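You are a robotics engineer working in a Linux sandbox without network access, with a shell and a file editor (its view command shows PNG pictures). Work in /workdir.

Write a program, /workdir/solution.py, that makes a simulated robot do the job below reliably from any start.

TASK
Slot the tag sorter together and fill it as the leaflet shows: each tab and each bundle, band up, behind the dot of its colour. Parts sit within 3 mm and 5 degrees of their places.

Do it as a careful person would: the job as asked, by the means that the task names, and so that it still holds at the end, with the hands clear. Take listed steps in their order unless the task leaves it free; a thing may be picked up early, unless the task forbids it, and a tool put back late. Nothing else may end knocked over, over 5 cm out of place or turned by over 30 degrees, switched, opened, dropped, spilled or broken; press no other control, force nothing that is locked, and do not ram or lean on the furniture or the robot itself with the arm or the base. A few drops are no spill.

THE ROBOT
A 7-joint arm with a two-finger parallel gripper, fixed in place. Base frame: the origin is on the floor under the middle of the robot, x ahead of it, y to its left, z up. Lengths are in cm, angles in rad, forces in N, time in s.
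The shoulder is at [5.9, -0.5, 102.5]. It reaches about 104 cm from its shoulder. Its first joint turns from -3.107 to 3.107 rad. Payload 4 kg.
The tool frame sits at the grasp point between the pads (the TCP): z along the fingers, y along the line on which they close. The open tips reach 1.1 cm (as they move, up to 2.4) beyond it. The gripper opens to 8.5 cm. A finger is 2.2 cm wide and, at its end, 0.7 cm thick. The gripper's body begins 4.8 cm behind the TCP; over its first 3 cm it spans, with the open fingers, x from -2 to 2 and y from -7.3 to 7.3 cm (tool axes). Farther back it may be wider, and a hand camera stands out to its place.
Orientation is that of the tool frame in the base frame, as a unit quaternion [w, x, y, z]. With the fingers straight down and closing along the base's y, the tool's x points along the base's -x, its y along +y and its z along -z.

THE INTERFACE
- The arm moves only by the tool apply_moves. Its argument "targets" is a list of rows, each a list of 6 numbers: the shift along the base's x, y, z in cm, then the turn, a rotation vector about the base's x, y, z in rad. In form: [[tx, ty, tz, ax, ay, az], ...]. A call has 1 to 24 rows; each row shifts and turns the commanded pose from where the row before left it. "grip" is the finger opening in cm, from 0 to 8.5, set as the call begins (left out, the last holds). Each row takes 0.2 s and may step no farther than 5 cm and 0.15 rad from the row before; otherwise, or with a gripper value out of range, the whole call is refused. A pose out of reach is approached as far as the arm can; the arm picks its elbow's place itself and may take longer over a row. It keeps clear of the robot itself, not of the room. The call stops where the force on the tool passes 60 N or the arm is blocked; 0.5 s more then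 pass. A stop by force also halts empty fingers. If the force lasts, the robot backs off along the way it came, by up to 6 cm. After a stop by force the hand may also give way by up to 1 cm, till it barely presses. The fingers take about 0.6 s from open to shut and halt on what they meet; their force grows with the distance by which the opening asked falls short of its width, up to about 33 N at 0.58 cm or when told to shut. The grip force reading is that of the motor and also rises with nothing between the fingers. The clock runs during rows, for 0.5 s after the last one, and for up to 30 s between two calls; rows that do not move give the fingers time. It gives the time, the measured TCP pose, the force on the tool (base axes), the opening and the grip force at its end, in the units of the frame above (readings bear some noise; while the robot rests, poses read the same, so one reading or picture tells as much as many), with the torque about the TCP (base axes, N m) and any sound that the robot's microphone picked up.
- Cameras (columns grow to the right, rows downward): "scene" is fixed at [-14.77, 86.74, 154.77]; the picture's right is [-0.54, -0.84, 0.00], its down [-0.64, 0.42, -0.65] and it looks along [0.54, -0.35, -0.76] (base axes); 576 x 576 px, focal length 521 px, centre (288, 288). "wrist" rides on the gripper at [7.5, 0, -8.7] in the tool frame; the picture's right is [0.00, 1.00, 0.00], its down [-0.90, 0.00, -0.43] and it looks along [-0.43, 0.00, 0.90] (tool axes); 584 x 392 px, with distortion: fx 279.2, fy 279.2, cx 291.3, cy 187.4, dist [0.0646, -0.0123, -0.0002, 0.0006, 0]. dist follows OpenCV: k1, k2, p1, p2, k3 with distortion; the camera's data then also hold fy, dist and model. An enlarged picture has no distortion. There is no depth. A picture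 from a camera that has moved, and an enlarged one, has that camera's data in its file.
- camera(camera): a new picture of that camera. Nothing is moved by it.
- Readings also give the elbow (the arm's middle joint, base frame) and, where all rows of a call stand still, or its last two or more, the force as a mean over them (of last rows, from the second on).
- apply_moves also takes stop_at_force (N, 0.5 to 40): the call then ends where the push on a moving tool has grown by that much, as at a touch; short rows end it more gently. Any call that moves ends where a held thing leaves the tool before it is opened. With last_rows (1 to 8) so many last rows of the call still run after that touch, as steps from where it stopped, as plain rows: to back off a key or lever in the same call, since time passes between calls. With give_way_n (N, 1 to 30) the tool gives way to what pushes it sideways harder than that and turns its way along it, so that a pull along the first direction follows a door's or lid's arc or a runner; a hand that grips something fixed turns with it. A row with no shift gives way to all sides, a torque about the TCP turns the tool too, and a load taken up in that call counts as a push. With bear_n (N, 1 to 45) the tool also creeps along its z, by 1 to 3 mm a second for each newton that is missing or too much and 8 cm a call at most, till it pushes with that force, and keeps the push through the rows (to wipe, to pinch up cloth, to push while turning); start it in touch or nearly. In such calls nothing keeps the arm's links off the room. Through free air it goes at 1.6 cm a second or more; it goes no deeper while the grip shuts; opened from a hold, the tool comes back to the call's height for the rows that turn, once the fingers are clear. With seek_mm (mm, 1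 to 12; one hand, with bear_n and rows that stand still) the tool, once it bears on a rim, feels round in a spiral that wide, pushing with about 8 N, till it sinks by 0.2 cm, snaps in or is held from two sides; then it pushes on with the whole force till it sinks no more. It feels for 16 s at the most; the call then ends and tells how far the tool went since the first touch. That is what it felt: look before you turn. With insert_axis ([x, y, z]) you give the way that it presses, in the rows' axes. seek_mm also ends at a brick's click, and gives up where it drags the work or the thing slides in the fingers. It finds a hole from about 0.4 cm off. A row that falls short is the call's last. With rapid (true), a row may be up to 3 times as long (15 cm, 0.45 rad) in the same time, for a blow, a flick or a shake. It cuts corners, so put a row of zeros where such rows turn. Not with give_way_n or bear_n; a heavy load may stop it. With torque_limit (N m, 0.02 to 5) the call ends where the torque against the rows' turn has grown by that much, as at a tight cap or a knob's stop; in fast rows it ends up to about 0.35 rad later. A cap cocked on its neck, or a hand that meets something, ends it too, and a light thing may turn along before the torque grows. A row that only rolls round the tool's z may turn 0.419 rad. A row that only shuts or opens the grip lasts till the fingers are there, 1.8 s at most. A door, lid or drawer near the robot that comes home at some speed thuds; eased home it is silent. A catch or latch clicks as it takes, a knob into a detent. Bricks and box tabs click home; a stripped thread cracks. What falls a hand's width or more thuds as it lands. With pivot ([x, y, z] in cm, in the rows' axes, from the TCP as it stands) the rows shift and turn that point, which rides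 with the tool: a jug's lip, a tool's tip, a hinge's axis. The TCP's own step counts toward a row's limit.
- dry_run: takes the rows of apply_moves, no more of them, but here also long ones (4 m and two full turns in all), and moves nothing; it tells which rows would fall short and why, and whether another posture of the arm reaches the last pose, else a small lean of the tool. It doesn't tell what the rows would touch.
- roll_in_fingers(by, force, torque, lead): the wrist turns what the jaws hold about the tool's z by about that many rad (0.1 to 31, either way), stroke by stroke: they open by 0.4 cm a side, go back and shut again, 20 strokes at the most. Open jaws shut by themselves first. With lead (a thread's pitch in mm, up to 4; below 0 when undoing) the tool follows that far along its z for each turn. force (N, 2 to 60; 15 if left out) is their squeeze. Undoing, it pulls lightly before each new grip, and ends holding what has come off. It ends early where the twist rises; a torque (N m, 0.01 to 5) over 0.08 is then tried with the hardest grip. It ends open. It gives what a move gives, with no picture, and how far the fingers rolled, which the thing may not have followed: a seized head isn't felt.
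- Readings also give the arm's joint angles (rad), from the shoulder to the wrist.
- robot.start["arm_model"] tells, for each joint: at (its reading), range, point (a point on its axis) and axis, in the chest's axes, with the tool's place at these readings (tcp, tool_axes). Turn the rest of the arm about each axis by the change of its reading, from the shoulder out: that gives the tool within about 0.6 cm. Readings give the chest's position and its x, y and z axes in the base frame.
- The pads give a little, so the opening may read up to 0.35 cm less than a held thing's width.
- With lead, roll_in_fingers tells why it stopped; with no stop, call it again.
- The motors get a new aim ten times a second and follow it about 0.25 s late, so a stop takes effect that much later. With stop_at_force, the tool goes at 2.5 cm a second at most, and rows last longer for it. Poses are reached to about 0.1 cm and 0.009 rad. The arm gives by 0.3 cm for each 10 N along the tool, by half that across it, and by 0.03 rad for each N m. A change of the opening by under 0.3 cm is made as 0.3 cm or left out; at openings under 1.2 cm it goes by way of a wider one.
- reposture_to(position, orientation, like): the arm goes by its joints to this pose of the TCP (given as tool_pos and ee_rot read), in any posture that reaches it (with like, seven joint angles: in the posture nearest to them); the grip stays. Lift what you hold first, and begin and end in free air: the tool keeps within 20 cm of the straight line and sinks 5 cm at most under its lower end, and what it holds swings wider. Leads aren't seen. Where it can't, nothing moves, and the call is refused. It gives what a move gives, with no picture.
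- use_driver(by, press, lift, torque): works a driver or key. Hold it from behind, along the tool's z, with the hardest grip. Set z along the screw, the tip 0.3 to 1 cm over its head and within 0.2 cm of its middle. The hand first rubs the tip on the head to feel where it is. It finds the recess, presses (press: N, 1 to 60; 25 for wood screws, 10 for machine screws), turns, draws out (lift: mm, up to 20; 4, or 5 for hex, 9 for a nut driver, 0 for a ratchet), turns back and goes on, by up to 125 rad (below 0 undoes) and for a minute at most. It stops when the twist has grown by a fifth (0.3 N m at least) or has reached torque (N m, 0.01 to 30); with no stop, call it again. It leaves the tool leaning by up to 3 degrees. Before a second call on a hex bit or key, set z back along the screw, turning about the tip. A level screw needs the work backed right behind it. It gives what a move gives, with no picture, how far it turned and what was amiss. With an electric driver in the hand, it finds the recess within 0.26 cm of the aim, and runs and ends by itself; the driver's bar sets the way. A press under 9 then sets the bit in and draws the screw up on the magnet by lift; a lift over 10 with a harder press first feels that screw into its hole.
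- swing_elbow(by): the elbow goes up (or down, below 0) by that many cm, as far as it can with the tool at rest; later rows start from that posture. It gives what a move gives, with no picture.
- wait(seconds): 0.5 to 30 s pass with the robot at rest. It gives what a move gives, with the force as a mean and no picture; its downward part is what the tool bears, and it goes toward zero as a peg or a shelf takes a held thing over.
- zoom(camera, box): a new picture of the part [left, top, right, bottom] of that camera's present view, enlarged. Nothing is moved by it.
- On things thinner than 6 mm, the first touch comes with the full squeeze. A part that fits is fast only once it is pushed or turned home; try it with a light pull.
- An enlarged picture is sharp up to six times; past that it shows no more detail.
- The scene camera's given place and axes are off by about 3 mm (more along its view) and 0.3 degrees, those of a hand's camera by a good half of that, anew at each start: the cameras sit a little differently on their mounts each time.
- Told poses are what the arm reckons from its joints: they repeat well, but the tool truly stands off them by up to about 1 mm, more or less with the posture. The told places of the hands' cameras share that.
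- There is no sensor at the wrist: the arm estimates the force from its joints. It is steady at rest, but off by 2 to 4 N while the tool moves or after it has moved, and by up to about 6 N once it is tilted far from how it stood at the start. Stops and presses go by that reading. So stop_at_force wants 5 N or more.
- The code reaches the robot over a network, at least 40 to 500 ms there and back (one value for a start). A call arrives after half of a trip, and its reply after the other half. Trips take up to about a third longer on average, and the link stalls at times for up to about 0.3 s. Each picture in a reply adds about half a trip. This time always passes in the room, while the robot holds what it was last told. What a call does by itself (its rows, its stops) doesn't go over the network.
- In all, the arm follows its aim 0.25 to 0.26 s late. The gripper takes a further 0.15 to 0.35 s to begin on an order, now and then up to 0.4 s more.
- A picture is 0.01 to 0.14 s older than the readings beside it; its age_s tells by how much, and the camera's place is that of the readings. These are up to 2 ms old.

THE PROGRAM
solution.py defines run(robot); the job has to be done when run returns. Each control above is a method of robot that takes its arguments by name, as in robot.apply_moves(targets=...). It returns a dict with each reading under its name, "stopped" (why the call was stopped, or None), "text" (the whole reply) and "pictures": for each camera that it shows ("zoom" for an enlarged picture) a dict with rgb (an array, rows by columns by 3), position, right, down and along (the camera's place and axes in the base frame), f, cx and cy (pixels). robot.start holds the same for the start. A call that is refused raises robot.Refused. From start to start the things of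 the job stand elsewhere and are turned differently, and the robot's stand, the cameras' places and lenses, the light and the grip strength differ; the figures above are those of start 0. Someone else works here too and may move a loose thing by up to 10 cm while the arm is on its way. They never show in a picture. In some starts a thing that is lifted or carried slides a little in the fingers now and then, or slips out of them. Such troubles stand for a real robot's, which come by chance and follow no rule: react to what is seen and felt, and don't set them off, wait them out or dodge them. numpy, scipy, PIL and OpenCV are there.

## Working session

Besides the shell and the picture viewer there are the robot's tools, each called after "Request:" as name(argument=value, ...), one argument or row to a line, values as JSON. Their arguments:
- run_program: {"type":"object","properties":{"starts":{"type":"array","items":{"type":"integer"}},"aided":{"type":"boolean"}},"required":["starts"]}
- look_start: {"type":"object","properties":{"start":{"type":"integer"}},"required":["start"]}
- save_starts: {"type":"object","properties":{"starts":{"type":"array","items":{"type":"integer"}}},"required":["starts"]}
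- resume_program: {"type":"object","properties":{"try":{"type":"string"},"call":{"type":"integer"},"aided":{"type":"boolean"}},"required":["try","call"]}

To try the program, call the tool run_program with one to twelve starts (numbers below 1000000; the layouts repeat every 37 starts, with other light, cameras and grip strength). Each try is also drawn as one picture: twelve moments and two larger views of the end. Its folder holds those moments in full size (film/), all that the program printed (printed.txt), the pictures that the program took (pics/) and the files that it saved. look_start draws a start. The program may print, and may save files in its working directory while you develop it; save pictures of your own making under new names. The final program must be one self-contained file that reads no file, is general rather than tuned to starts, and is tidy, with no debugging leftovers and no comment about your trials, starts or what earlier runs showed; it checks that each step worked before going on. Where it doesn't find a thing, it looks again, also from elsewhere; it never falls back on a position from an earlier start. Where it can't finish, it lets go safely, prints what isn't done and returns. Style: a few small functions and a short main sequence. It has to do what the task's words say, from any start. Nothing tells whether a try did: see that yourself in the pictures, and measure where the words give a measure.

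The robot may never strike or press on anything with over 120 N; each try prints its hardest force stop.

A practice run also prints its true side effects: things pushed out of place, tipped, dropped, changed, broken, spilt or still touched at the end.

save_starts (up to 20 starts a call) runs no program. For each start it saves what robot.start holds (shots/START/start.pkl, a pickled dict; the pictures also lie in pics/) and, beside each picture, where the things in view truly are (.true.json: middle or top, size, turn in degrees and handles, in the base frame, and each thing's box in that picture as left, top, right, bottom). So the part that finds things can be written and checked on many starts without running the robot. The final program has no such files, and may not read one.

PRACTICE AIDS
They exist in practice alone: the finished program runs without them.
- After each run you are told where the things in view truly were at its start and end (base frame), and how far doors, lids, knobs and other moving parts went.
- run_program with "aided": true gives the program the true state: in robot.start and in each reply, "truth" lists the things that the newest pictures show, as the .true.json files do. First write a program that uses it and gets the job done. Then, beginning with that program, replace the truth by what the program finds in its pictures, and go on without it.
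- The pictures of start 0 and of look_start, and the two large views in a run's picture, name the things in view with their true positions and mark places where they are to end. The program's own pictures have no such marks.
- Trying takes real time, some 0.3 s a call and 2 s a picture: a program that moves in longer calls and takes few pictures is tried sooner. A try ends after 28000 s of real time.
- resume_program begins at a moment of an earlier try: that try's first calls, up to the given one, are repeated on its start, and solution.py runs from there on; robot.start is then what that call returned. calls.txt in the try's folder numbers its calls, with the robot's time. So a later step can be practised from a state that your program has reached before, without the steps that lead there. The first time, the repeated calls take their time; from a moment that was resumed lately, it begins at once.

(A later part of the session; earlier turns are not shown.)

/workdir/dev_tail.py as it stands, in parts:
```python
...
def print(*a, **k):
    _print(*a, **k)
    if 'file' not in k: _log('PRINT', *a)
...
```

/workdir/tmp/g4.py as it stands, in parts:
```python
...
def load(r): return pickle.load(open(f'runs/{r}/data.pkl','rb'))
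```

Request:
run_program(
  starts=[97,98,99,100,101,102,103,104,105,106,107,108],
)

```text
start 97: the program ran to its end; ended at 846 s after 525 calls; force stops 0; side effects: none; picture: runs/039_start97/film.png
truly, at the start (base frame, cm): long wall middle [39.9, 59.1, 77.1], turned -45.0 degrees; long wall middle [42.8, 61.9, 77.1], turned -45.0 degrees; divider middle [10.0, 64.2, 77.4], turned -45.0 degrees; divider middle [3.9, 70.4, 77.4], turned -45.0 degrees; divider middle [13.1, 67.3, 77.4], turned -45.0 degrees; divider middle [7.0, 73.5, 77.4], turned -45.0 degrees; divider middle [16.2, 70.4, 77.4], turned -45.0 degrees; divider middle [10.1, 76.6, 77.4], turned -45.0 degrees; blue size tab middle [32.2, 42.1, 76.6], turned -45.0 degrees; blue tag bundle middle [55.4, 26.7, 79.1], turned -45.0 degrees; yellow size tab middle [18.4, 55.9, 76.6], turned -45.0 degrees; yellow tag bundle middle [59.4, 30.7, 79.1], turned -45.0 degrees; red size tab middle [36.8, 37.5, 76.6], turned -45.0 degrees; red tag bundle middle [51.5, 22.8, 79.1], turned -45.0 degrees; green size tab middle [23.0, 51.3, 76.6], turned -45.0 degrees; green tag bundle middle [49.3, 32.8, 79.1], turned -45.0 degrees
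truly, at the end (base frame, cm): long wall middle [33.0, 52.1, 78.1], turned -45.0 degrees; long wall middle [35.6, 54.8, 78.1], turned -45.0 degrees; divider middle [22.6, 65.2, 79.2], turned -135.0 degrees; divider middle [32.0, 55.8, 79.2], turned -135.0 degrees; divider middle [27.3, 60.5, 79.2], turned -135.0 degrees; divider middle [41.3, 46.5, 79.2], turned -135.0 degrees; divider middle [36.6, 51.2, 79.2], turned -135.0 degrees; divider middle [46.0, 41.9, 79.2], turned -135.0 degrees; blue size tab middle [23.6, 61.5, 80.8], turned -45.0 degrees; blue tag bundle middle [24.9, 62.6, 80.9], turned -45.0 degrees; yellow size tab middle [28.3, 56.8, 80.8], turned -45.0 degrees; yellow tag bundle middle [29.7, 58.3, 80.9], turned -45.0 degrees; red size tab middle [32.9, 52.2, 80.8], turned -45.0 degrees; red tag bundle middle [34.3, 53.5, 80.9], turned -45.0 degrees; green size tab middle [37.6, 47.5, 80.8], turned -45.0 degrees; green tag bundle middle [38.9, 48.7, 80.9], turned -45.0 degrees
The sorter is built and filled.

start 98: the program ran to its end; ended at 951 s after 571 calls; force stops 0; side effects: none; picture: runs/039_start98/film.png
truly, at the start (base frame, cm): long wall middle [54.1, 52.0, 77.1], turned -45.0 degrees; long wall middle [56.9, 54.8, 77.1], turned -45.0 degrees; divider middle [24.2, 57.1, 77.4], turned -45.0 degrees; divider middle [18.0, 63.3, 77.4], turned -45.0 degrees; divider middle [27.3, 60.2, 77.4], turned -45.0 degrees; divider middle [21.1, 66.4, 77.4], turned -45.0 degrees; divider middle [30.4, 63.4, 77.4], turned -45.0 degrees; divider middle [24.3, 69.5, 77.4], turned -45.0 degrees; blue size tab middle [46.3, 35.0, 76.6], turned -45.0 degrees; blue tag bundle middle [69.6, 19.7, 79.1], turned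 -45.0 degrees; yellow size tab middle [32.5, 48.8, 76.6], turned -45.0 degrees; yellow tag bundle middle [73.5, 23.6, 79.1], turned -45.0 degrees; red size tab middle [50.9, 30.4, 76.6], turned -45.0 degrees; red tag bundle middle [65.6, 15.7, 79.1], turned -45.0 degrees; green size tab middle [37.1, 44.2, 76.6], turned -45.0 degrees; green tag bundle middle [63.5, 25.7, 79.1], turned -45.0 degrees
truly, at the end (base frame, cm): long wall middle [47.2, 45.0, 78.1], turned -45.0 degrees; long wall middle [49.9, 47.7, 78.1], turned -45.0 degrees; divider middle [36.9, 58.1, 79.2], turned -135.0 degrees; divider middle [46.2, 48.8, 79.2], turned -135.0 degrees; divider middle [41.6, 53.4, 79.2], turned -135.0 degrees; divider middle [55.6, 39.4, 79.2], turned -135.0 degrees; divider middle [50.9, 44.1, 79.2], turned -135.0 degrees; divider middle [60.3, 34.7, 79.2], turned -135.0 degrees; blue size tab middle [37.8, 54.4, 80.8], turned -45.0 degrees; blue tag bundle middle [39.2, 55.6, 80.9], turned -45.0 degrees; yellow size tab middle [42.5, 49.8, 80.8], turned -45.0 degrees; yellow tag bundle middle [43.8, 51.1, 80.9], turned -45.0 degrees; red size tab middle [47.2, 45.1, 80.8], turned -45.0 degrees; red tag bundle middle [48.6, 46.5, 80.9], turned -45.0 degrees; green size tab middle [51.9, 40.4, 80.8], turned -45.0 degrees; green tag bundle middle [53.2, 41.8, 80.9], turned -45.0 degrees
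The sorter is built and filled.

start 99: the program ran to its end; ended at 859 s after 623 calls; force stops 0; side effects: none; picture: runs/039_start99/film.png
truly, at the start (base frame, cm): long wall middle [39.9, 44.9, 77.1], turned -45.0 degrees; long wall middle [42.8, 47.7, 77.1], turned -45.0 degrees; divider middle [10.0, 50.1, 77.4], turned -45.0 degrees; divider middle [3.9, 56.2, 77.4], turned -45.0 degrees; divider middle [13.1, 53.2, 77.4], turned -45.0 degrees; divider middle [7.0, 59.3, 77.4], turned -45.0 degrees; divider middle [16.3, 56.3, 77.4], turned -45.0 degrees; divider middle [10.1, 62.4, 77.4], turned -45.0 degrees; blue size tab middle [32.2, 27.9, 76.6], turned -45.0 degrees; blue tag bundle middle [55.4, 12.6, 79.1], turned -45.0 degrees; yellow size tab middle [19.2, 43.8, 76.2], turned -76.0 degrees; yellow tag bundle middle [59.4, 16.6, 79.1], turned -45.0 degrees; red size tab middle [36.8, 23.3, 76.6], turned -45.0 degrees; red tag bundle middle [51.5, 8.6, 79.1], turned -45.0 degrees; green size tab middle [23.0, 37.1, 76.6], turned -45.0 degrees; green tag bundle middle [49.4, 18.7, 79.1], turned -45.0 degrees
truly, at the end (base frame, cm): long wall middle [35.7, 40.6, 78.1], turned -45.0 degrees; long wall middle [33.0, 37.9, 78.1], turned -45.0 degrees; divider middle [22.6, 51.0, 79.2], turned -135.0 degrees; divider middle [32.0, 41.6, 79.2], turned -135.0 degrees; divider middle [27.3, 46.3, 79.2], turned -135.0 degrees; divider middle [41.3, 32.3, 79.2], turned -135.0 degrees; divider middle [36.7, 37.0, 79.2], turned -135.0 degrees; divider middle [46.0, 27.6, 79.2], turned -135.0 degrees; blue size tab middle [23.6, 47.4, 80.8], turned -45.0 degrees; blue tag bundle middle [25.1, 48.6, 80.9], turned -45.0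 degrees; yellow size tab middle [28.3, 42.6, 80.8], turned -45.0 degrees; yellow tag bundle middle [29.6, 44.0, 80.9], turned -45.0 degrees; red size tab middle [33.0, 38.0, 80.8], turned -45.0 degrees; red tag bundle middle [34.4, 39.3, 80.9], turned -45.0 degrees; green size tab middle [37.7, 33.2, 80.8], turned -45.0 degrees; green tag bundle middle [39.0, 34.7, 80.9], turned -45.0 degrees
The sorter is built and filled.

start 100: the program ran to its end; ended at 743 s after 529 calls; force stops 0; side effects: none; picture: runs/039_start100/film.png
truly, at the start (base frame, cm): long wall middle [47.0, 59.1, 77.1], turned -45.0 degrees; long wall middle [49.8, 61.9, 77.1], turned -45.0 degrees; divider middle [17.1, 64.2, 77.4], turned -45.0 degrees; divider middle [10.9, 70.4, 77.4], turned -45.0 degrees; divider middle [20.2, 67.3, 77.4], turned -45.0 degrees; divider middle [14.1, 73.5, 77.4], turned -45.0 degrees; divider middle [23.3, 70.4, 77.4], turned -45.0 degrees; divider middle [17.2, 76.6, 77.4], turned -45.0 degrees; blue size tab middle [39.2, 42.1, 76.6], turned -45.0 degrees; blue tag bundle middle [62.5, 26.7, 79.1], turned -45.0 degrees; yellow size tab middle [25.4, 55.9, 76.6], turned -45.0 degrees; yellow tag bundle middle [66.5, 30.7, 79.1], turned -45.0 degrees; red size tab middle [43.8, 37.5, 76.6], turned -45.0 degrees; red tag bundle middle [58.5, 22.8, 79.1], turned -45.0 degrees; green size tab middle [30.0, 51.3, 76.6], turned -45.0 degrees; green tag bundle middle [56.4, 32.8, 79.1], turned -45.0 degrees
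truly, at the end (base frame, cm): long wall middle [40.1, 52.1, 78.1], turned -45.0 degrees; long wall middle [42.8, 54.8, 78.1], turned -45.0 degrees; divider middle [29.8, 65.2, 79.2], turned -135.0 degrees; divider middle [39.1, 55.8, 79.2], turned -135.0 degrees; divider middle [34.4, 60.5, 79.2], turned -135.0 degrees; divider middle [48.4, 46.5, 79.2], turned -135.0 degrees; divider middle [43.8, 51.2, 79.2], turned -135.0 degrees; divider middle [53.1, 41.9, 79.2], turned -135.0 degrees; blue size tab middle [30.8, 61.5, 80.8], turned -45.0 degrees; blue tag bundle middle [32.0, 62.9, 80.9], turned -45.0 degrees; yellow size tab middle [35.5, 56.8, 80.8], turned -45.0 degrees; yellow tag bundle middle [36.7, 58.2, 80.9], turned -45.0 degrees; red size tab middle [40.1, 52.2, 80.8], turned -45.0 degrees; red tag bundle middle [41.5, 53.6, 80.9], turned -45.0 degrees; green size tab middle [44.7, 47.5, 80.8], turned -45.0 degrees; green tag bundle middle [46.1, 48.8, 80.9], turned -45.0 degrees
The sorter is built and filled.

start 101: the program ran to its end; ended at 836 s after 610 calls; force stops 0; side effects: none; picture: runs/039_start101/film.png
truly, at the start (base frame, cm): long wall middle [50.6, 48.4, 77.1], turned -45.0 degrees; long wall middle [53.4, 51.3, 77.1], turned -45.0 degrees; divider middle [20.6, 53.6, 77.4], turned -45.0 degrees; divider middle [14.5, 59.8, 77.4], turned -45.0 degrees; divider middle [23.8, 56.7, 77.4], turned -45.0 degrees; divider middle [17.6, 62.9, 77.4], turned -45.0 degrees; divider middle [26.9, 59.8, 77.4], turned -45.0 degrees; divider middle [20.7, 66.0, 77.4], turned -45.0 degrees; blue size tab middle [42.8, 31.5, 76.6], turned -45.0 degrees; blue tag bundle middle [66.0, 16.1, 79.1], turned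 -45.0 degrees; yellow size tab middle [26.6, 45.0, 76.2], turned 26.0 degrees; yellow tag bundle middle [70.0, 20.1, 79.1], turned -45.0 degrees; red size tab middle [47.4, 26.9, 76.6], turned -45.0 degrees; red tag bundle middle [62.1, 12.2, 79.1], turned -45.0 degrees; green size tab middle [33.6, 40.7, 76.6], turned -45.0 degrees; green tag bundle middle [60.0, 22.2, 79.1], turned -45.0 degrees
truly, at the end (base frame, cm): long wall middle [43.6, 41.5, 78.1], turned -45.0 degrees; long wall middle [46.3, 44.2, 78.1], turned -45.0 degrees; divider middle [33.3, 54.6, 79.2], turned -135.0 degrees; divider middle [42.6, 45.2, 79.2], turned -135.0 degrees; divider middle [38.0, 49.9, 79.2], turned -135.0 degrees; divider middle [52.0, 35.9, 79.2], turned -135.0 degrees; divider middle [47.3, 40.6, 79.2], turned -135.0 degrees; divider middle [56.6, 31.2, 79.2], turned -135.0 degrees; blue size tab middle [34.2, 50.9, 80.8], turned -45.0 degrees; blue tag bundle middle [35.6, 52.2, 80.9], turned -45.0 degrees; yellow size tab middle [38.9, 46.2, 80.8], turned 135.0 degrees; yellow tag bundle middle [40.3, 47.5, 80.9], turned -45.0 degrees; red size tab middle [43.7, 41.5, 80.8], turned -45.0 degrees; red tag bundle middle [44.9, 42.9, 80.9], turned -45.0 degrees; green size tab middle [48.3, 36.9, 80.8], turned -45.0 degrees; green tag bundle middle [49.5, 38.3, 80.9], turned -45.0 degrees
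divider: it slipped out of the fingers
The sorter is built and filled.

start 102: the program ran to its end; ended at 725 s after 515 calls; force stops 0; side effects: none; picture: runs/039_start102/film.png
truly, at the start (base frame, cm): long wall middle [50.6, 41.4, 77.1], turned -45.0 degrees; long wall middle [53.4, 44.2, 77.1], turned -45.0 degrees; divider middle [20.6, 46.5, 77.4], turned -45.0 degrees; divider middle [14.5, 52.7, 77.4], turned -45.0 degrees; divider middle [23.8, 49.6, 77.4], turned -45.0 degrees; divider middle [17.6, 55.8, 77.4], turned -45.0 degrees; divider middle [26.9, 52.8, 77.4], turned -45.0 degrees; divider middle [20.7, 58.9, 77.4], turned -45.0 degrees; blue size tab middle [42.8, 24.4, 76.6], turned -45.0 degrees; blue tag bundle middle [66.0, 9.1, 79.1], turned -45.0 degrees; yellow size tab middle [29.0, 38.2, 76.6], turned -45.0 degrees; yellow tag bundle middle [70.0, 13.0, 79.1], turned -45.0 degrees; red size tab middle [47.4, 19.8, 76.6], turned -45.0 degrees; red tag bundle middle [62.1, 5.1, 79.1], turned -45.0 degrees; green size tab middle [33.6, 33.6, 76.6], turned -45.0 degrees; green tag bundle middle [60.0, 15.1, 79.1], turned -45.0 degrees
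truly, at the end (base frame, cm): long wall middle [43.6, 34.4, 78.1], turned -45.0 degrees; long wall middle [46.3, 37.1, 78.1], turned -45.0 degrees; divider middle [33.3, 47.4, 79.2], turned -135.0 degrees; divider middle [42.6, 38.1, 79.2], turned -135.0 degrees; divider middle [38.0, 42.8, 79.2], turned -135.0 degrees; divider middle [52.0, 28.8, 79.2], turned -135.0 degrees; divider middle [47.3, 33.4, 79.2], turned -135.0 degrees; divider middle [56.6, 24.1, 79.2], turned -135.0 degrees; blue size tab middle [34.2, 43.8, 80.8], turned -45.0 degrees; blue tag bundle middle [35.6, 45.1, 80.9], turned -45.0 degrees; yellow size tab middle [38.9, 39.1, 80.8], turned -45.0 degrees; yellow tag bundle middle [40.2, 40.4, 80.9], turned -45.0 degrees; red size tab middle [43.6, 34.4, 80.8], turned -45.0 degrees; red tag bundle middle [45.0, 35.8, 80.9], turned -45.0 degrees; green size tab middle [48.2, 29.8, 80.8], turned -45.0 degrees; green tag bundle middle [49.6, 31.1, 80.9], turned -45.0 degrees
The sorter is built and filled.

start 103: the program ran to its end; ended at 823 s after 549 calls; force stops 0; side effects: none; picture: runs/039_start103/film.png
truly, at the start (base frame, cm): long wall middle [47.0, 52.0, 77.1], turned -45.0 degrees; long wall middle [49.9, 54.8, 77.1], turned -45.0 degrees; divider middle [17.1, 57.1, 77.4], turned -45.0 degrees; divider middle [11.0, 63.3, 77.4], turned -45.0 degrees; divider middle [20.2, 60.2, 77.4], turned -45.0 degrees; divider middle [14.1, 66.4, 77.4], turned -45.0 degrees; divider middle [23.3, 63.4, 77.4], turned -45.0 degrees; divider middle [17.2, 69.5, 77.4], turned -45.0 degrees; blue size tab middle [39.2, 37.5, 76.2], turned 40.0 degrees; blue tag bundle middle [62.5, 19.7, 79.1], turned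 -45.0 degrees; yellow size tab middle [25.5, 48.8, 76.6], turned -45.0 degrees; yellow tag bundle middle [66.5, 23.6, 79.1], turned -45.0 degrees; red size tab middle [43.8, 30.4, 76.6], turned -45.0 degrees; red tag bundle middle [58.5, 15.7, 79.1], turned -45.0 degrees; green size tab middle [30.1, 44.2, 76.6], turned -45.0 degrees; green tag bundle middle [56.4, 25.7, 79.1], turned -45.0 degrees
truly, at the end (base frame, cm): long wall middle [40.0, 45.1, 78.1], turned -45.0 degrees; long wall middle [42.7, 47.7, 78.1], turned -45.0 degrees; divider middle [29.7, 58.1, 79.2], turned -135.0 degrees; divider middle [39.1, 48.8, 79.2], turned -135.0 degrees; divider middle [34.4, 53.4, 79.2], turned -135.0 degrees; divider middle [48.4, 39.4, 79.2], turned -135.0 degrees; divider middle [43.7, 44.1, 79.2], turned -135.0 degrees; divider middle [53.1, 34.8, 79.2], turned -135.0 degrees; blue size tab middle [30.7, 54.4, 80.8], turned 135.0 degrees; blue tag bundle middle [32.1, 55.7, 80.9], turned -45.0 degrees; yellow size tab middle [35.3, 49.8, 80.8], turned -45.0 degrees; yellow tag bundle middle [36.6, 51.0, 80.9], turned -45.0 degrees; red size tab middle [40.0, 45.1, 80.8], turned -45.0 degrees; red tag bundle middle [41.4, 46.4, 80.9], turned -45.0 degrees; green size tab middle [44.7, 40.4, 80.8], turned -45.0 degrees; green tag bundle middle [46.1, 41.8, 80.9], turned -46.0 degrees
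The sorter is built and filled.

start 104: the program ran to its end; ended at 866 s after 601 calls; force stops 0; side effects: none; picture: runs/039_start104/film.png
truly, at the start (base frame, cm): long wall middle [47.0, 44.9, 77.1], turned -45.0 degrees; long wall middle [49.8, 47.7, 77.1], turned -45.0 degrees; divider middle [17.1, 50.1, 77.4], turned -45.0 degrees; divider middle [10.9, 56.2, 77.4], turned -45.0 degrees; divider middle [20.2, 53.2, 77.4], turned -45.0 degrees; divider middle [14.1, 59.3, 77.4], turned -45.0 degrees; divider middle [23.3, 56.3, 77.4], turned -45.0 degrees; divider middle [17.2, 62.4, 77.4], turned -45.0 degrees; blue size tab middle [39.2, 27.9, 76.6], turned -45.0 degrees; blue tag bundle middle [62.5, 12.6, 79.1], turned -45.0 degrees; yellow size tab middle [25.4, 41.7, 76.6], turned -45.0 degrees; yellow tag bundle middle [66.5, 16.6, 79.1], turned -45.0 degrees; red size tab middle [45.5, 24.4, 76.2], turned -59.0 degrees; red tag bundle middle [58.5, 8.6, 79.1], turned -45.0 degrees; green size tab middle [32.0, 37.6, 76.2], turned 86.0 degrees; green tag bundle middle [56.4, 18.7, 79.1], turned -45.0 degrees
truly, at the end (base frame, cm): long wall middle [40.1, 38.0, 78.1], turned -45.0 degrees; long wall middle [42.8, 40.7, 78.1], turned -45.0 degrees; divider middle [29.8, 51.0, 79.2], turned -135.0 degrees; divider middle [39.1, 41.7, 79.2], turned -135.0 degrees; divider middle [34.4, 46.3, 79.2], turned -135.0 degrees; divider middle [48.4, 32.3, 79.2], turned -135.0 degrees; divider middle [43.7, 37.0, 79.2], turned -135.0 degrees; divider middle [53.1, 27.7, 79.2], turned -135.0 degrees; blue size tab middle [30.7, 47.3, 80.8], turned -45.0 degrees; blue tag bundle middle [32.1, 48.6, 80.9], turned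 -45.0 degrees; yellow size tab middle [35.4, 42.6, 80.8], turned -45.0 degrees; yellow tag bundle middle [36.8, 43.9, 80.9], turned -45.0 degrees; red size tab middle [40.0, 38.0, 80.8], turned -45.0 degrees; red tag bundle middle [41.4, 39.4, 80.9], turned -45.0 degrees; green size tab middle [44.7, 33.3, 80.8], turned 135.0 degrees; green tag bundle middle [46.1, 34.7, 80.9], turned -45.0 degrees
divider: it slipped out of the fingers
The sorter is built and filled.

start 105: the program ran to its end; ended at 1263 s after 765 calls; force stops 0; side effects: none; picture: runs/039_start105/film.png
truly, at the start (base frame, cm): long wall middle [43.5, 48.4, 77.1], turned -45.0 degrees; long wall middle [46.3, 51.3, 77.1], turned -45.0 degrees; divider middle [13.6, 53.6, 77.4], turned -45.0 degrees; divider middle [7.4, 59.8, 77.4], turned -45.0 degrees; divider middle [16.7, 56.7, 77.4], turned -45.0 degrees; divider middle [10.5, 62.9, 77.4], turned -45.0 degrees; divider middle [19.8, 59.8, 77.4], turned -45.0 degrees; divider middle [13.6, 66.0, 77.4], turned -45.0 degrees; blue size tab middle [35.7, 31.5, 76.6], turned -45.0 degrees; blue tag bundle middle [59.0, 16.1, 79.1], turned -45.0 degrees; yellow size tab middle [21.9, 45.3, 76.6], turned -45.0 degrees; yellow tag bundle middle [62.9, 20.1, 79.1], turned -45.0 degrees; red size tab middle [40.0, 29.3, 76.2], turned -64.0 degrees; red tag bundle middle [55.0, 12.2, 79.1], turned -45.0 degrees; green size tab middle [28.9, 39.8, 76.2], turned -46.0 degrees; green tag bundle middle [52.9, 22.2, 79.1], turned -45.0 degrees
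truly, at the end (base frame, cm): long wall middle [36.6, 41.5, 78.1], turned -45.0 degrees; long wall middle [39.3, 44.2, 78.1], turned -45.0 degrees; divider middle [26.2, 54.5, 79.2], turned -135.0 degrees; divider middle [35.6, 45.2, 79.2], turned -135.0 degrees; divider middle [30.9, 49.9, 79.2], turned -135.0 degrees; divider middle [44.9, 35.9, 79.2], turned -135.0 degrees; divider middle [40.3, 40.5, 79.2], turned -135.0 degrees; divider middle [49.6, 31.2, 79.2], turned -135.0 degrees; blue size tab middle [27.2, 50.9, 80.8], turned -45.0 degrees; blue tag bundle middle [28.7, 52.2, 80.9], turned -45.0 degrees; yellow size tab middle [31.9, 46.2, 80.8], turned -45.0 degrees; yellow tag bundle middle [33.3, 47.4, 80.9], turned -45.0 degrees; red size tab middle [36.6, 41.5, 80.8], turned -45.0 degrees; red tag bundle middle [38.0, 42.9, 80.9], turned -45.0 degrees; green size tab middle [41.2, 36.9, 80.8], turned -45.0 degrees; green tag bundle middle [42.6, 38.3, 80.9], turned -45.0 degrees
divider: it slipped out of the fingers
divider: it slipped out of the fingers
green bundle: it slipped out of the fingers
The sorter is built and filled.

start 106: the program ran to its end; ended at 950 s after 661 calls; force stops 0; side effects: none; picture: runs/039_start106/film.png
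truly, at the start (base frame, cm): long wall middle [43.5, 48.4, 77.1], turned -45.0 degrees; long wall middle [46.3, 51.3, 77.1], turned -45.0 degrees; divider middle [13.6, 53.6, 77.4], turned -45.0 degrees; divider middle [7.4, 59.8, 77.4], turned -45.0 degrees; divider middle [16.7, 56.7, 77.4], turned -45.0 degrees; divider middle [10.5, 62.9, 77.4], turned -45.0 degrees; divider middle [19.8, 59.8, 77.4], turned -45.0 degrees; divider middle [13.6, 66.0, 77.4], turned -45.0 degrees; blue size tab middle [35.6, 33.7, 76.2], turned -65.0 degrees; blue tag bundle middle [59.0, 16.1, 79.1], turned -45.0 degrees; yellow size tab middle [21.9, 45.3, 76.6], turned -45.0 degrees; yellow tag bundle middle [62.9, 20.1, 79.1], turned -45.0 degrees; red size tab middle [40.3, 26.9, 76.6], turned -45.0 degrees; red tag bundle middle [55.0, 12.2, 79.1], turned -45.0 degrees; green size tab middle [26.5, 40.7, 76.6], turned -45.0 degrees; green tag bundle middle [52.9, 22.2, 79.1], turned -45.0 degrees
truly, at the end (base frame, cm): long wall middle [36.5, 41.5, 78.1], turned -45.0 degrees; long wall middle [39.2, 44.2, 78.1], turned -45.0 degrees; divider middle [26.2, 54.6, 79.2], turned -135.0 degrees; divider middle [35.5, 45.2, 79.2], turned -135.0 degrees; divider middle [30.9, 49.9, 79.2], turned -135.0 degrees; divider middle [44.9, 35.9, 79.2], turned -135.0 degrees; divider middle [40.2, 40.6, 79.2], turned -135.0 degrees; divider middle [49.5, 31.2, 79.2], turned -135.0 degrees; blue size tab middle [27.2, 50.9, 80.8], turned -45.0 degrees; blue tag bundle middle [28.6, 52.1, 80.9], turned -45.0 degrees; yellow size tab middle [31.8, 46.2, 80.8], turned -45.0 degrees; yellow tag bundle middle [33.2, 47.5, 80.9], turned -45.0 degrees; red size tab middle [36.5,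 41.5, 80.8], turned -45.0 degrees; red tag bundle middle [38.0, 42.9, 80.9], turned -45.0 degrees; green size tab middle [41.1, 36.9, 80.8], turned -45.0 degrees; green tag bundle middle [42.5, 38.2, 80.9], turned -45.0 degrees
divider: it slipped out of the fingers
The sorter is built and filled.

start 107: the program ran to its end; ended at 829 s after 557 calls; force stops 0; side effects: none; picture: runs/039_start107/film.png
truly, at the start (base frame, cm): long wall middle [47.0, 44.9, 77.1], turned -45.0 degrees; long wall middle [49.9, 47.7, 77.1], turned -45.0 degrees; divider middle [17.1, 50.1, 77.4], turned -45.0 degrees; divider middle [11.0, 56.2, 77.4], turned -45.0 degrees; divider middle [20.2, 53.2, 77.4], turned -45.0 degrees; divider middle [14.1, 59.3, 77.4], turned -45.0 degrees; divider middle [23.3, 56.3, 77.4], turned -45.0 degrees; divider middle [17.2, 62.4, 77.4], turned -45.0 degrees; blue size tab middle [39.2, 27.9, 76.6], turned -45.0 degrees; blue tag bundle middle [62.5, 12.6, 79.1], turned -45.0 degrees; yellow size tab middle [25.5, 41.7, 76.6], turned -45.0 degrees; yellow tag bundle middle [66.5, 16.5, 79.1], turned -45.0 degrees; red size tab middle [43.8, 23.3, 76.6], turned -45.0 degrees; red tag bundle middle [58.5, 8.6, 79.1], turned -45.0 degrees; green size tab middle [30.1, 37.1, 76.6], turned -45.0 degrees; green tag bundle middle [56.4, 18.7, 79.1], turned -45.0 degrees
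truly, at the end (base frame, cm): long wall middle [40.1, 38.0, 78.1], turned -45.0 degrees; long wall middle [42.8, 40.7, 78.1], turned -45.0 degrees; divider middle [29.8, 51.0, 79.2], turned -135.0 degrees; divider middle [39.1, 41.7, 79.2], turned -135.0 degrees; divider middle [34.5, 46.4, 79.2], turned -135.0 degrees; divider middle [48.5, 32.3, 79.2], turned -135.0 degrees; divider middle [43.8, 37.0, 79.2], turned -135.0 degrees; divider middle [53.1, 27.7, 79.2], turned -135.0 degrees; blue size tab middle [30.7, 47.4, 80.8], turned -45.0 degrees; blue tag bundle middle [32.1, 48.7, 80.9], turned -45.0 degrees; yellow size tab middle [35.4, 42.7, 80.8], turned -45.0 degrees; yellow tag bundle middle [36.7, 44.0, 80.9], turned -45.0 degrees; red size tab middle [40.2, 37.9, 80.8], turned -45.0 degrees; red tag bundle middle [41.5, 39.3, 80.9], turned -45.0 degrees; green size tab middle [44.8, 33.3, 80.8], turned -45.0 degrees; green tag bundle middle [46.1, 34.7, 80.9], turned -45.0 degrees
The sorter is built and filled.

start 108: the program ran to its end; ended at 1533 s after 998 calls; force stops 0; side effects: none; picture: runs/039_start108/film.png
truly, at the start (base frame, cm): long wall middle [40.0, 52.0, 77.1], turned -45.0 degrees; long wall middle [42.8, 54.8, 77.1], turned -45.0 degrees; divider middle [10.0, 57.1, 77.4], turned -45.0 degrees; divider middle [3.9, 63.3, 77.4], turned -45.0 degrees; divider middle [13.2, 60.2, 77.4], turned -45.0 degrees; divider middle [7.0, 66.4, 77.4], turned -45.0 degrees; divider middle [16.3, 63.4, 77.4], turned -45.0 degrees; divider middle [10.1, 69.5, 77.4], turned -45.0 degrees; blue size tab middle [32.2, 35.0, 76.6], turned -45.0 degrees; blue tag bundle middle [55.4, 19.7, 79.1], turned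 -45.0 degrees; yellow size tab middle [16.1, 49.1, 76.2], turned -48.0 degrees; yellow tag bundle middle [59.4, 23.6, 79.1], turned -45.0 degrees; red size tab middle [36.8, 30.4, 76.6], turned -45.0 degrees; red tag bundle middle [51.5, 15.7, 79.1], turned -45.0 degrees; green size tab middle [23.0, 44.2, 76.6], turned -45.0 degrees; green tag bundle middle [49.4, 25.7, 79.1], turned -45.0 degrees
truly, at the end (base frame, cm): long wall middle [33.0, 45.0, 78.1], turned -45.0 degrees; long wall middle [35.7, 47.7, 78.1], turned -45.0 degrees; divider middle [22.7, 58.0, 79.2], turned -135.0 degrees; divider middle [32.0, 48.7, 79.2], turned -135.0 degrees; divider middle [27.4, 53.4, 79.2], turned -135.0 degrees; divider middle [41.4, 39.4, 79.2], turned -135.0 degrees; divider middle [36.7, 44.0, 79.2], turned -135.0 degrees; divider middle [46.0, 34.7, 79.2], turned -135.0 degrees; blue size tab middle [23.6, 54.4, 80.8], turned -45.0 degrees; blue tag bundle middle [24.9, 55.7, 80.9], turned -45.0 degrees; yellow size tab middle [28.3, 49.7, 80.8], turned -45.0 degrees; yellow tag bundle middle [29.7, 51.0, 80.9], turned -45.0 degrees; red size tab middle [33.0, 45.0, 80.8], turned -45.0 degrees; red tag bundle middle [34.3, 46.4, 80.9], turned -45.0 degrees; green size tab middle [37.6, 40.5, 80.8], turned -45.0 degrees; green tag bundle middle [39.0, 41.7, 80.9], turned -45.0 degrees
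yellow tab: the fingers met something on their way round it
yellow tab: the fingers met something on their way round it
yellow tab: the fingers met something on their way round it
yellow tab: the fingers met something on their way round it
yellow tab: the fingers met something on their way round it
yellow tab: the fingers met something on their way round it
The sorter is built and filled.
```

```bash
cd /workdir && cmp solution.py bak2/solution_run039.py && cat > tmp/m39.py <<'EOF'
import numpy as np
# walls(2), dividers(6), then tab,bundle for blue,yellow,red,green
T={97:"33.0 52.1 35.6 54.8 22.6 65.2 32.0 55.8 27.3 60.5 41.3 46.5 36.6 51.2 46.0 41.9 23.6 61.5 24.9 62.6 28.3 56.8 29.7 58.3 32.9 52.2 34.3 53.5 37.6 47.5 38.9 48.7",
98:"47.2 45.0 49.9 47.7 36.9 58.1 46.2 48.8 41.6 53.4 55.6 39.4 50.9 44.1 60.3 34.7 37.8 54.4 39.2 55.6 42.5 49.8 43.8 51.1 47.2 45.1 48.6 46.5 51.9 40.4 53.2 41.8",
99:"33.0 37.9 35.7 40.6 22.6 51.0 32.0 41.6 27.3 46.3 41.3 32.3 36.7 37.0 46.0 27.6 23.6 47.4 25.1 48.6 28.3 42.6 29.6 44.0 33.0 38.0 34.4 39.3 37.7 33.2 39.0 34.7",
100:"40.1 52.1 42.8 54.8 29.8 65.2 39.1 55.8 34.4 60.5 48.4 46.5 43.8 51.2 53.1 41.9 30.8 61.5 32.0 62.9 35.5 56.8 36.7 58.2 40.1 52.2 41.5 53.6 44.7 47.5 46.1 48.8",
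101:"43.6 41.5 46.3 44.2 33.3 54.6 42.6 45.2 38.0 49.9 52.0 35.9 47.3 40.6 56.6 31.2 34.2 50.9 35.6 52.2 38.9 46.2 40.3 47.5 43.7 41.5 44.9 42.9 48.3 36.9 49.5 38.3",
102:"43.6 34.4 46.3 37.1 33.3 47.4 42.6 38.1 38.0 42.8 52.0 28.8 47.3 33.4 56.6 24.1 34.2 43.8 35.6 45.1 38.9 39.1 40.2 40.4 43.6 34.4 45.0 35.8 48.2 29.8 49.6 31.1",
103:"40.0 45.1 42.7 47.7 29.7 58.1 39.1 48.8 34.4 53.4 48.4 39.4 43.7 44.1 53.1 34.8 30.7 54.4 32.1 55.7 35.3 49.8 36.6 51.0 40.0 45.1 41.4 46.4 44.7 40.4 46.1 41.8",
104:"40.1 38.0 42.8 40.7 29.8 51.0 39.1 41.7 34.4 46.3 48.4 32.3 43.7 37.0 53.1 27.7 30.7 47.3 32.1 48.6 35.4 42.6 36.8 43.9 40.0 38.0 41.4 39.4 44.7 33.3 46.1 34.7",
105:"36.6 41.5 39.3 44.2 26.2 54.5 35.6 45.2 30.9 49.9 44.9 35.9 40.3 40.5 49.6 31.2 27.2 50.9 28.7 52.2 31.9 46.2 33.3 47.4 36.6 41.5 38.0 42.9 41.2 36.9 42.6 38.3",
106:"36.5 41.5 39.2 44.2 26.2 54.6 35.5 45.2 30.9 49.9 44.9 35.9 40.2 40.6 49.5 31.2 27.2 50.9 28.6 52.1 31.8 46.2 33.2 47.5 36.5 41.5 38.0 42.9 41.1 36.9 42.5 38.2",
107:"40.1 38.0 42.8 40.7 29.8 51.0 39.1 41.7 34.5 46.4 48.5 32.3 43.8 37.0 53.1 27.7 30.7 47.4 32.1 48.7 35.4 42.7 36.7 44.0 40.2 37.9 41.5 39.3 44.8 33.3 46.1 34.7",
108:"33.0 45.0 35.7 47.7 22.7 58.0 32.0 48.7 27.4 53.4 41.4 39.4 36.7 44.0 46.0 34.7 23.6 54.4 24.9 55.7 28.3 49.7 29.7 51.0 33.0 45.0 34.3 46.4 37.6 40.5 39.0 41.7"}
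u,v=np.array([1,-1])/2**.5,np.array([1,1])/2**.5
G=[(0,-1.9),(0,1.9)]+[(6.6*k,0) for k in(-2.5,-.5,-1.5,1.5,.5,2.5)]+[(6.6*k,y) for k in(-2,-1,0,1) for y in(-1.9,0)]
G=np.array(G)@np.array([u,v])
for s,t in T.items():
    P=np.array(t.split(),float).reshape(-1,2); e=P-G; e-=e[:8].mean(0); print(s,'worst %.1f mm'%(10*np.linalg.norm(e,axis=1).max()),end=' | ')
EOF
python3 tmp/m39.py; python3 - <<'EOF'
import cv2,glob,numpy as np
ims=[]
for s in range(97,109):
    fs=sorted(glob.glob(f'/workdir/runs/039_start{s}/pics/*_zoom.png'),key=lambda f:int(f.split('/')[-1].split('_')[0]))
    import json
    fs=[f for f in fs if json.load(open(f[:-3]+'json'))['f']<340]
    im=cv2.resize(cv2.imread(fs[-2]),(520,349)); cv2.putText(im,str(s),(8,28),0,1,(255,255,255),2); ims.append(im)
cv2.imwrite('/workdir/tmp/ends39.png',np.vstack([np.hstack(ims[i:i+3]) for i in range(0,12,3)]))
EOF
```

```text
97 worst 2.4 mm | 98 worst 1.4 mm | 99 worst 1.3 mm | 100 worst 1.2 mm | 101 worst 1.5 mm | 102 worst 1.0 mm | 103 worst 1.5 mm | 104 worst 1.1 mm | 105 worst 1.4 mm | 106 worst 1.4 mm | 107 worst 1.3 mm | 108 worst 1.7 mm | 
```

View /workdir/tmp/ends39.png

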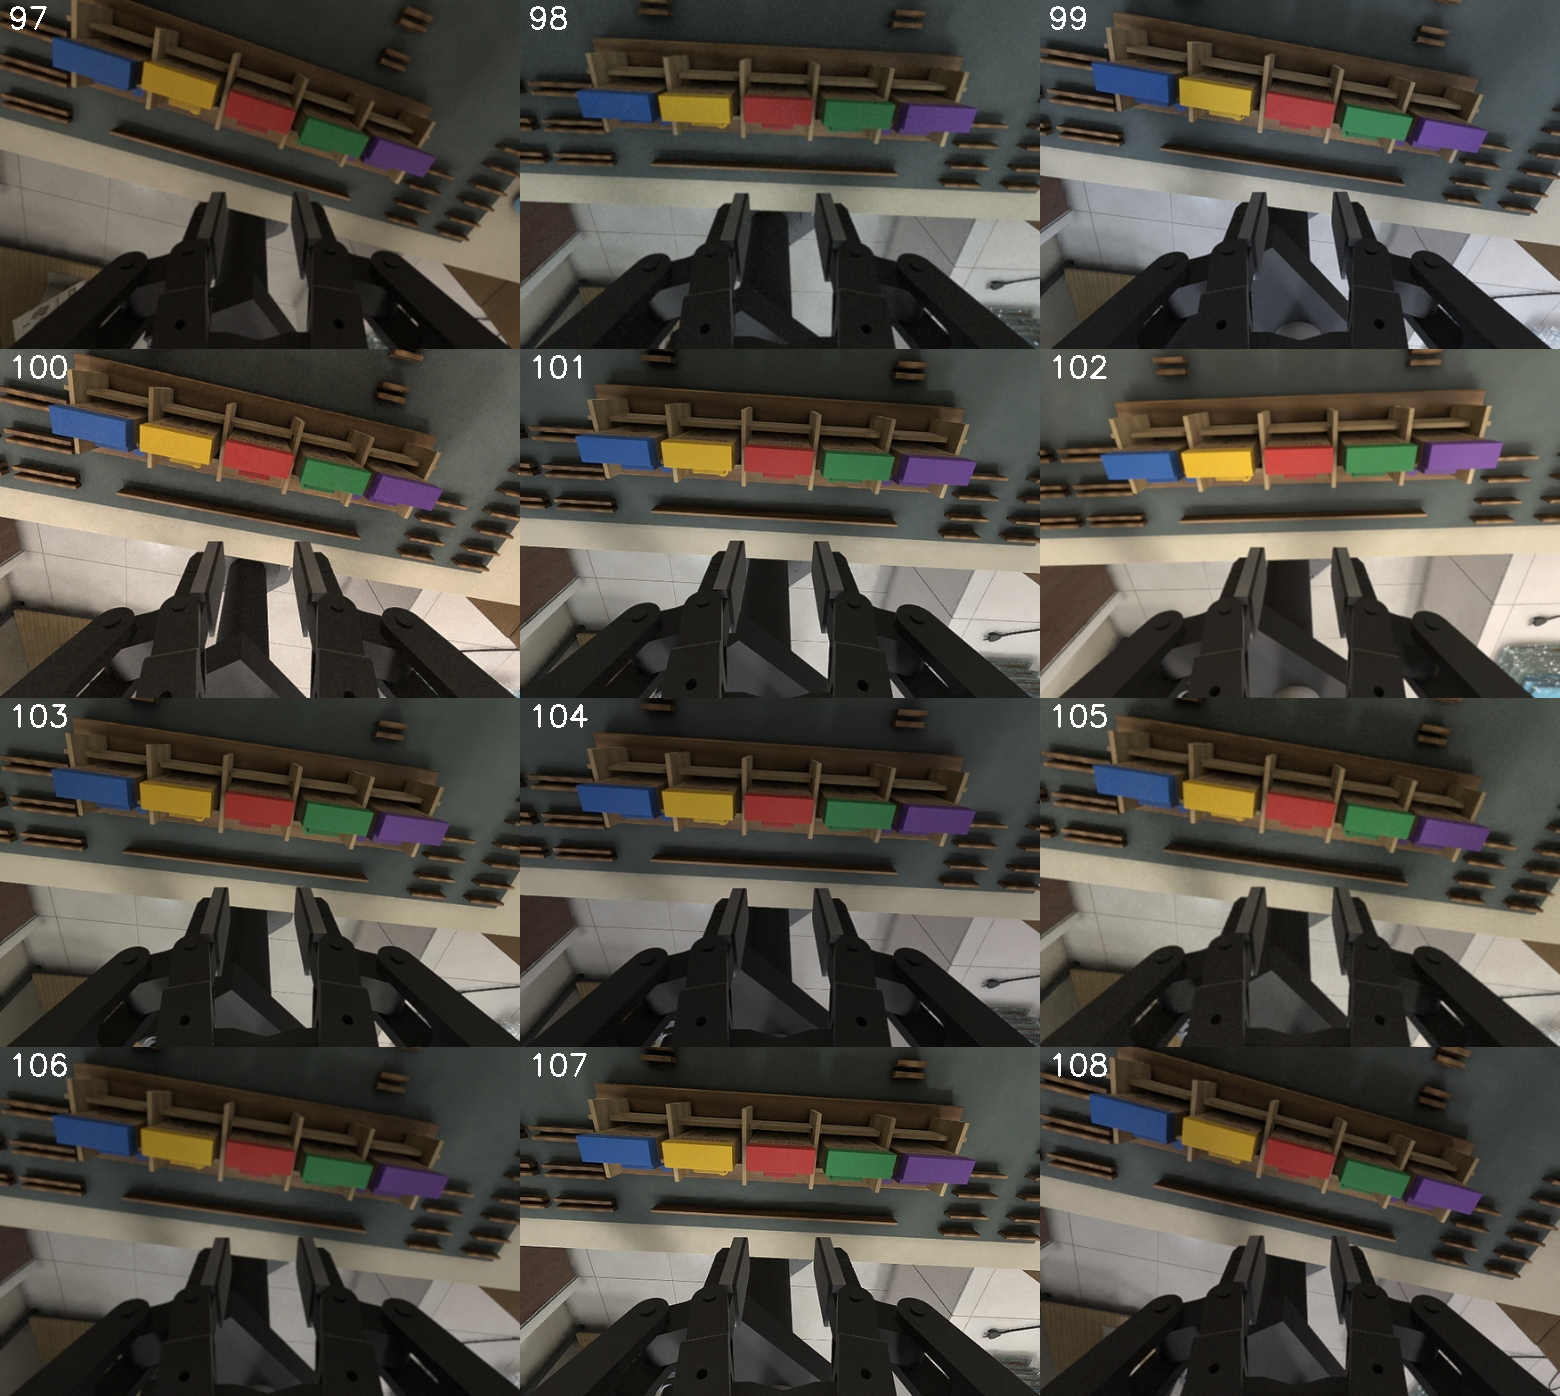

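View /workdir/runs/039_start108/film.png

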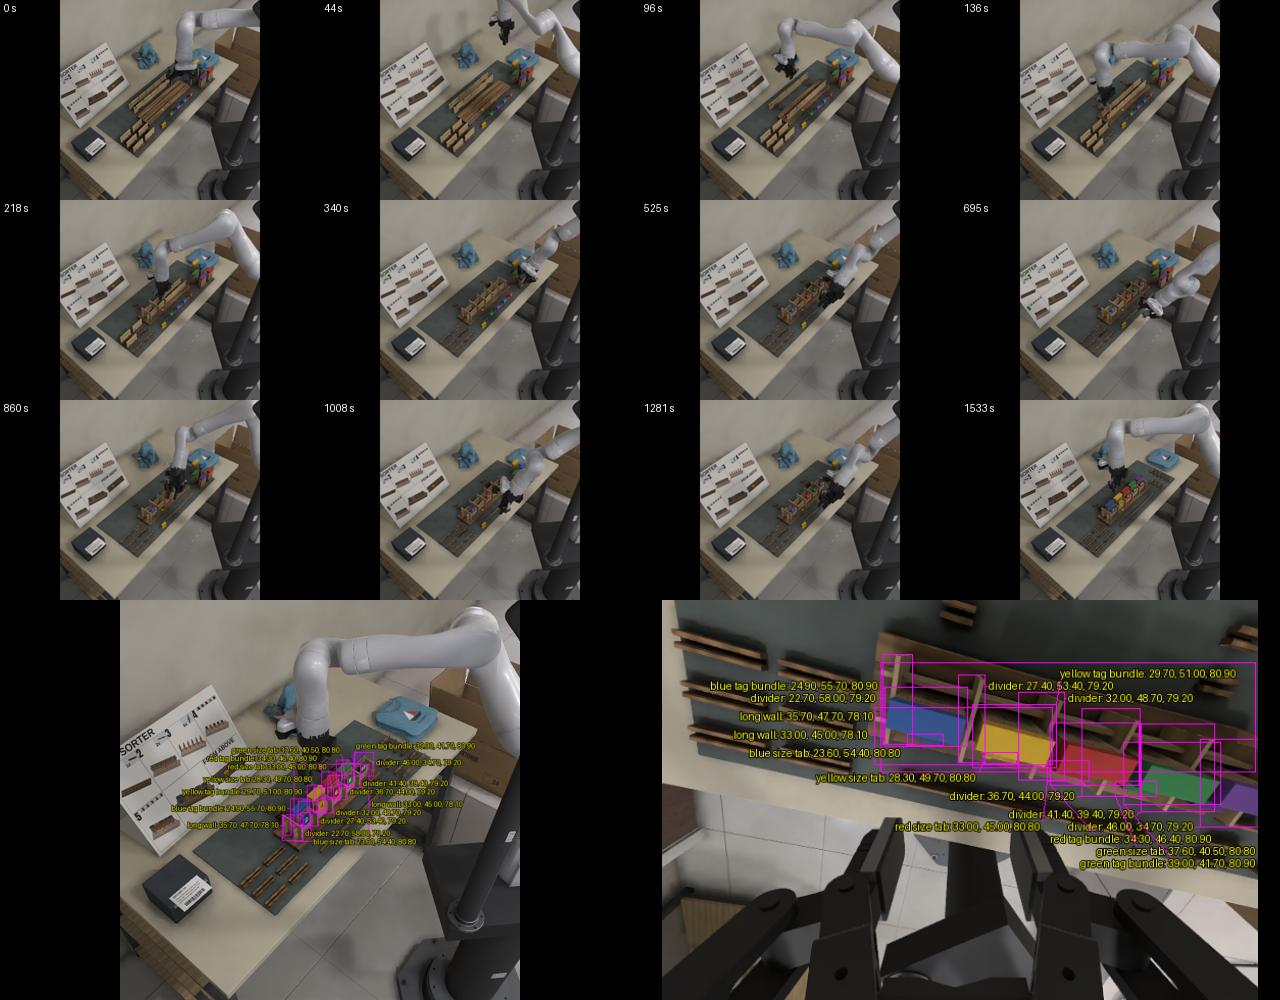

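```bash
cd /workdir && head -c 600 runs/039_start108/calls.txt; echo; grep -n -i "stop" runs/039_start108/calls.txt | awk -F: '$1>225 && $1<860' | cut -c1-230 | grep -i "stopped" | head -30; python3 - <<'EOF'
import cv2,glob,json,numpy as np
r='/workdir/runs/039_start108'
fs=sorted(glob.glob(r+'/pics/*_zoom.png'),key=lambda f:int(f.split('/')[-1].split('_')[0]))
ts=[float(l.split()[1]) for l in open(r+'/calls.txt') if l.split()[3]=='zoom']
sel=[(f,t) for f,t in zip(fs,ts) if 400<t<1400 and json.load(open(f[:-3]+'json'))['f']>600]
print(len(sel),[int(t) for _,t in sel])
sel=sel[::max(len(sel)//12,1)][:12]; ims=[]
for f,t in sel:
    im=cv2.resize(cv2.imread(f),(400,268)); cv2.putText(im,'%d s'%t,(8,28),0,.8,(255,255,255),2); ims.append(im)
cv2.imwrite('/workdir/tmp/y108.png',np.vstack([np.hstack(ims[i:i+4]) for i in range(0,12,4)]))
EOF
```

```text
1 1.4 s apply_moves
2 3.8 s apply_moves
3 6.2 s apply_moves
4 6.2 s camera
5 7.6 s apply_moves
6 8.7 s wait
7 8.7 s zoom
8 12.2 s apply_moves
9 13.2 s wait
10 13.3 s zoom
11 14.8 s apply_moves
12 15.8 s wait
13 15.8 s zoom
14 19.2 s apply_moves
15 20.3 s wait
16 20.4 s zoom
17 23.8 s apply_moves
18 24.8 s wait
19 24.9 s zoom
20 26.3 s apply_moves
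21 27.3 s wait
22 27.4 s zoom
23 30.8 s apply_moves
24 31.8 s wait
25 31.9 s zoom
26 33.9 s apply_moves
27 34.9 s wait
28 35.0 s zoom
29 37.3 s apply_moves
30 38.4 s wait
31 38.5 s zoom
32 40.6 s apply_moves
33 41.6 s wait
34 41.7 s zoom
35 43.7 s app
82 [400, 402, 436, 438, 468, 470, 522, 525, 528, 532, 535, 538, 584, 587, 591, 594, 597, 601, 660, 663, 667, 670, 673, 677, 722, 724, 728, 732, 735, 738, 798, 800, 804, 808, 811, 814, 861, 864, 867, 871, 874, 878, 938, 941, 945, 950, 952, 956, 1002, 1005, 1008, 1012, 1014, 1018, 1078, 1080, 1084, 1089, 1092, 1095, 1141, 1144, 1148, 1152, 1154, 1158, 1217, 1219, 1223, 1227, 1230, 1233, 1278, 1280, 1284, 1288, 1291, 1294, 1328, 1330, 1361, 1364]
```

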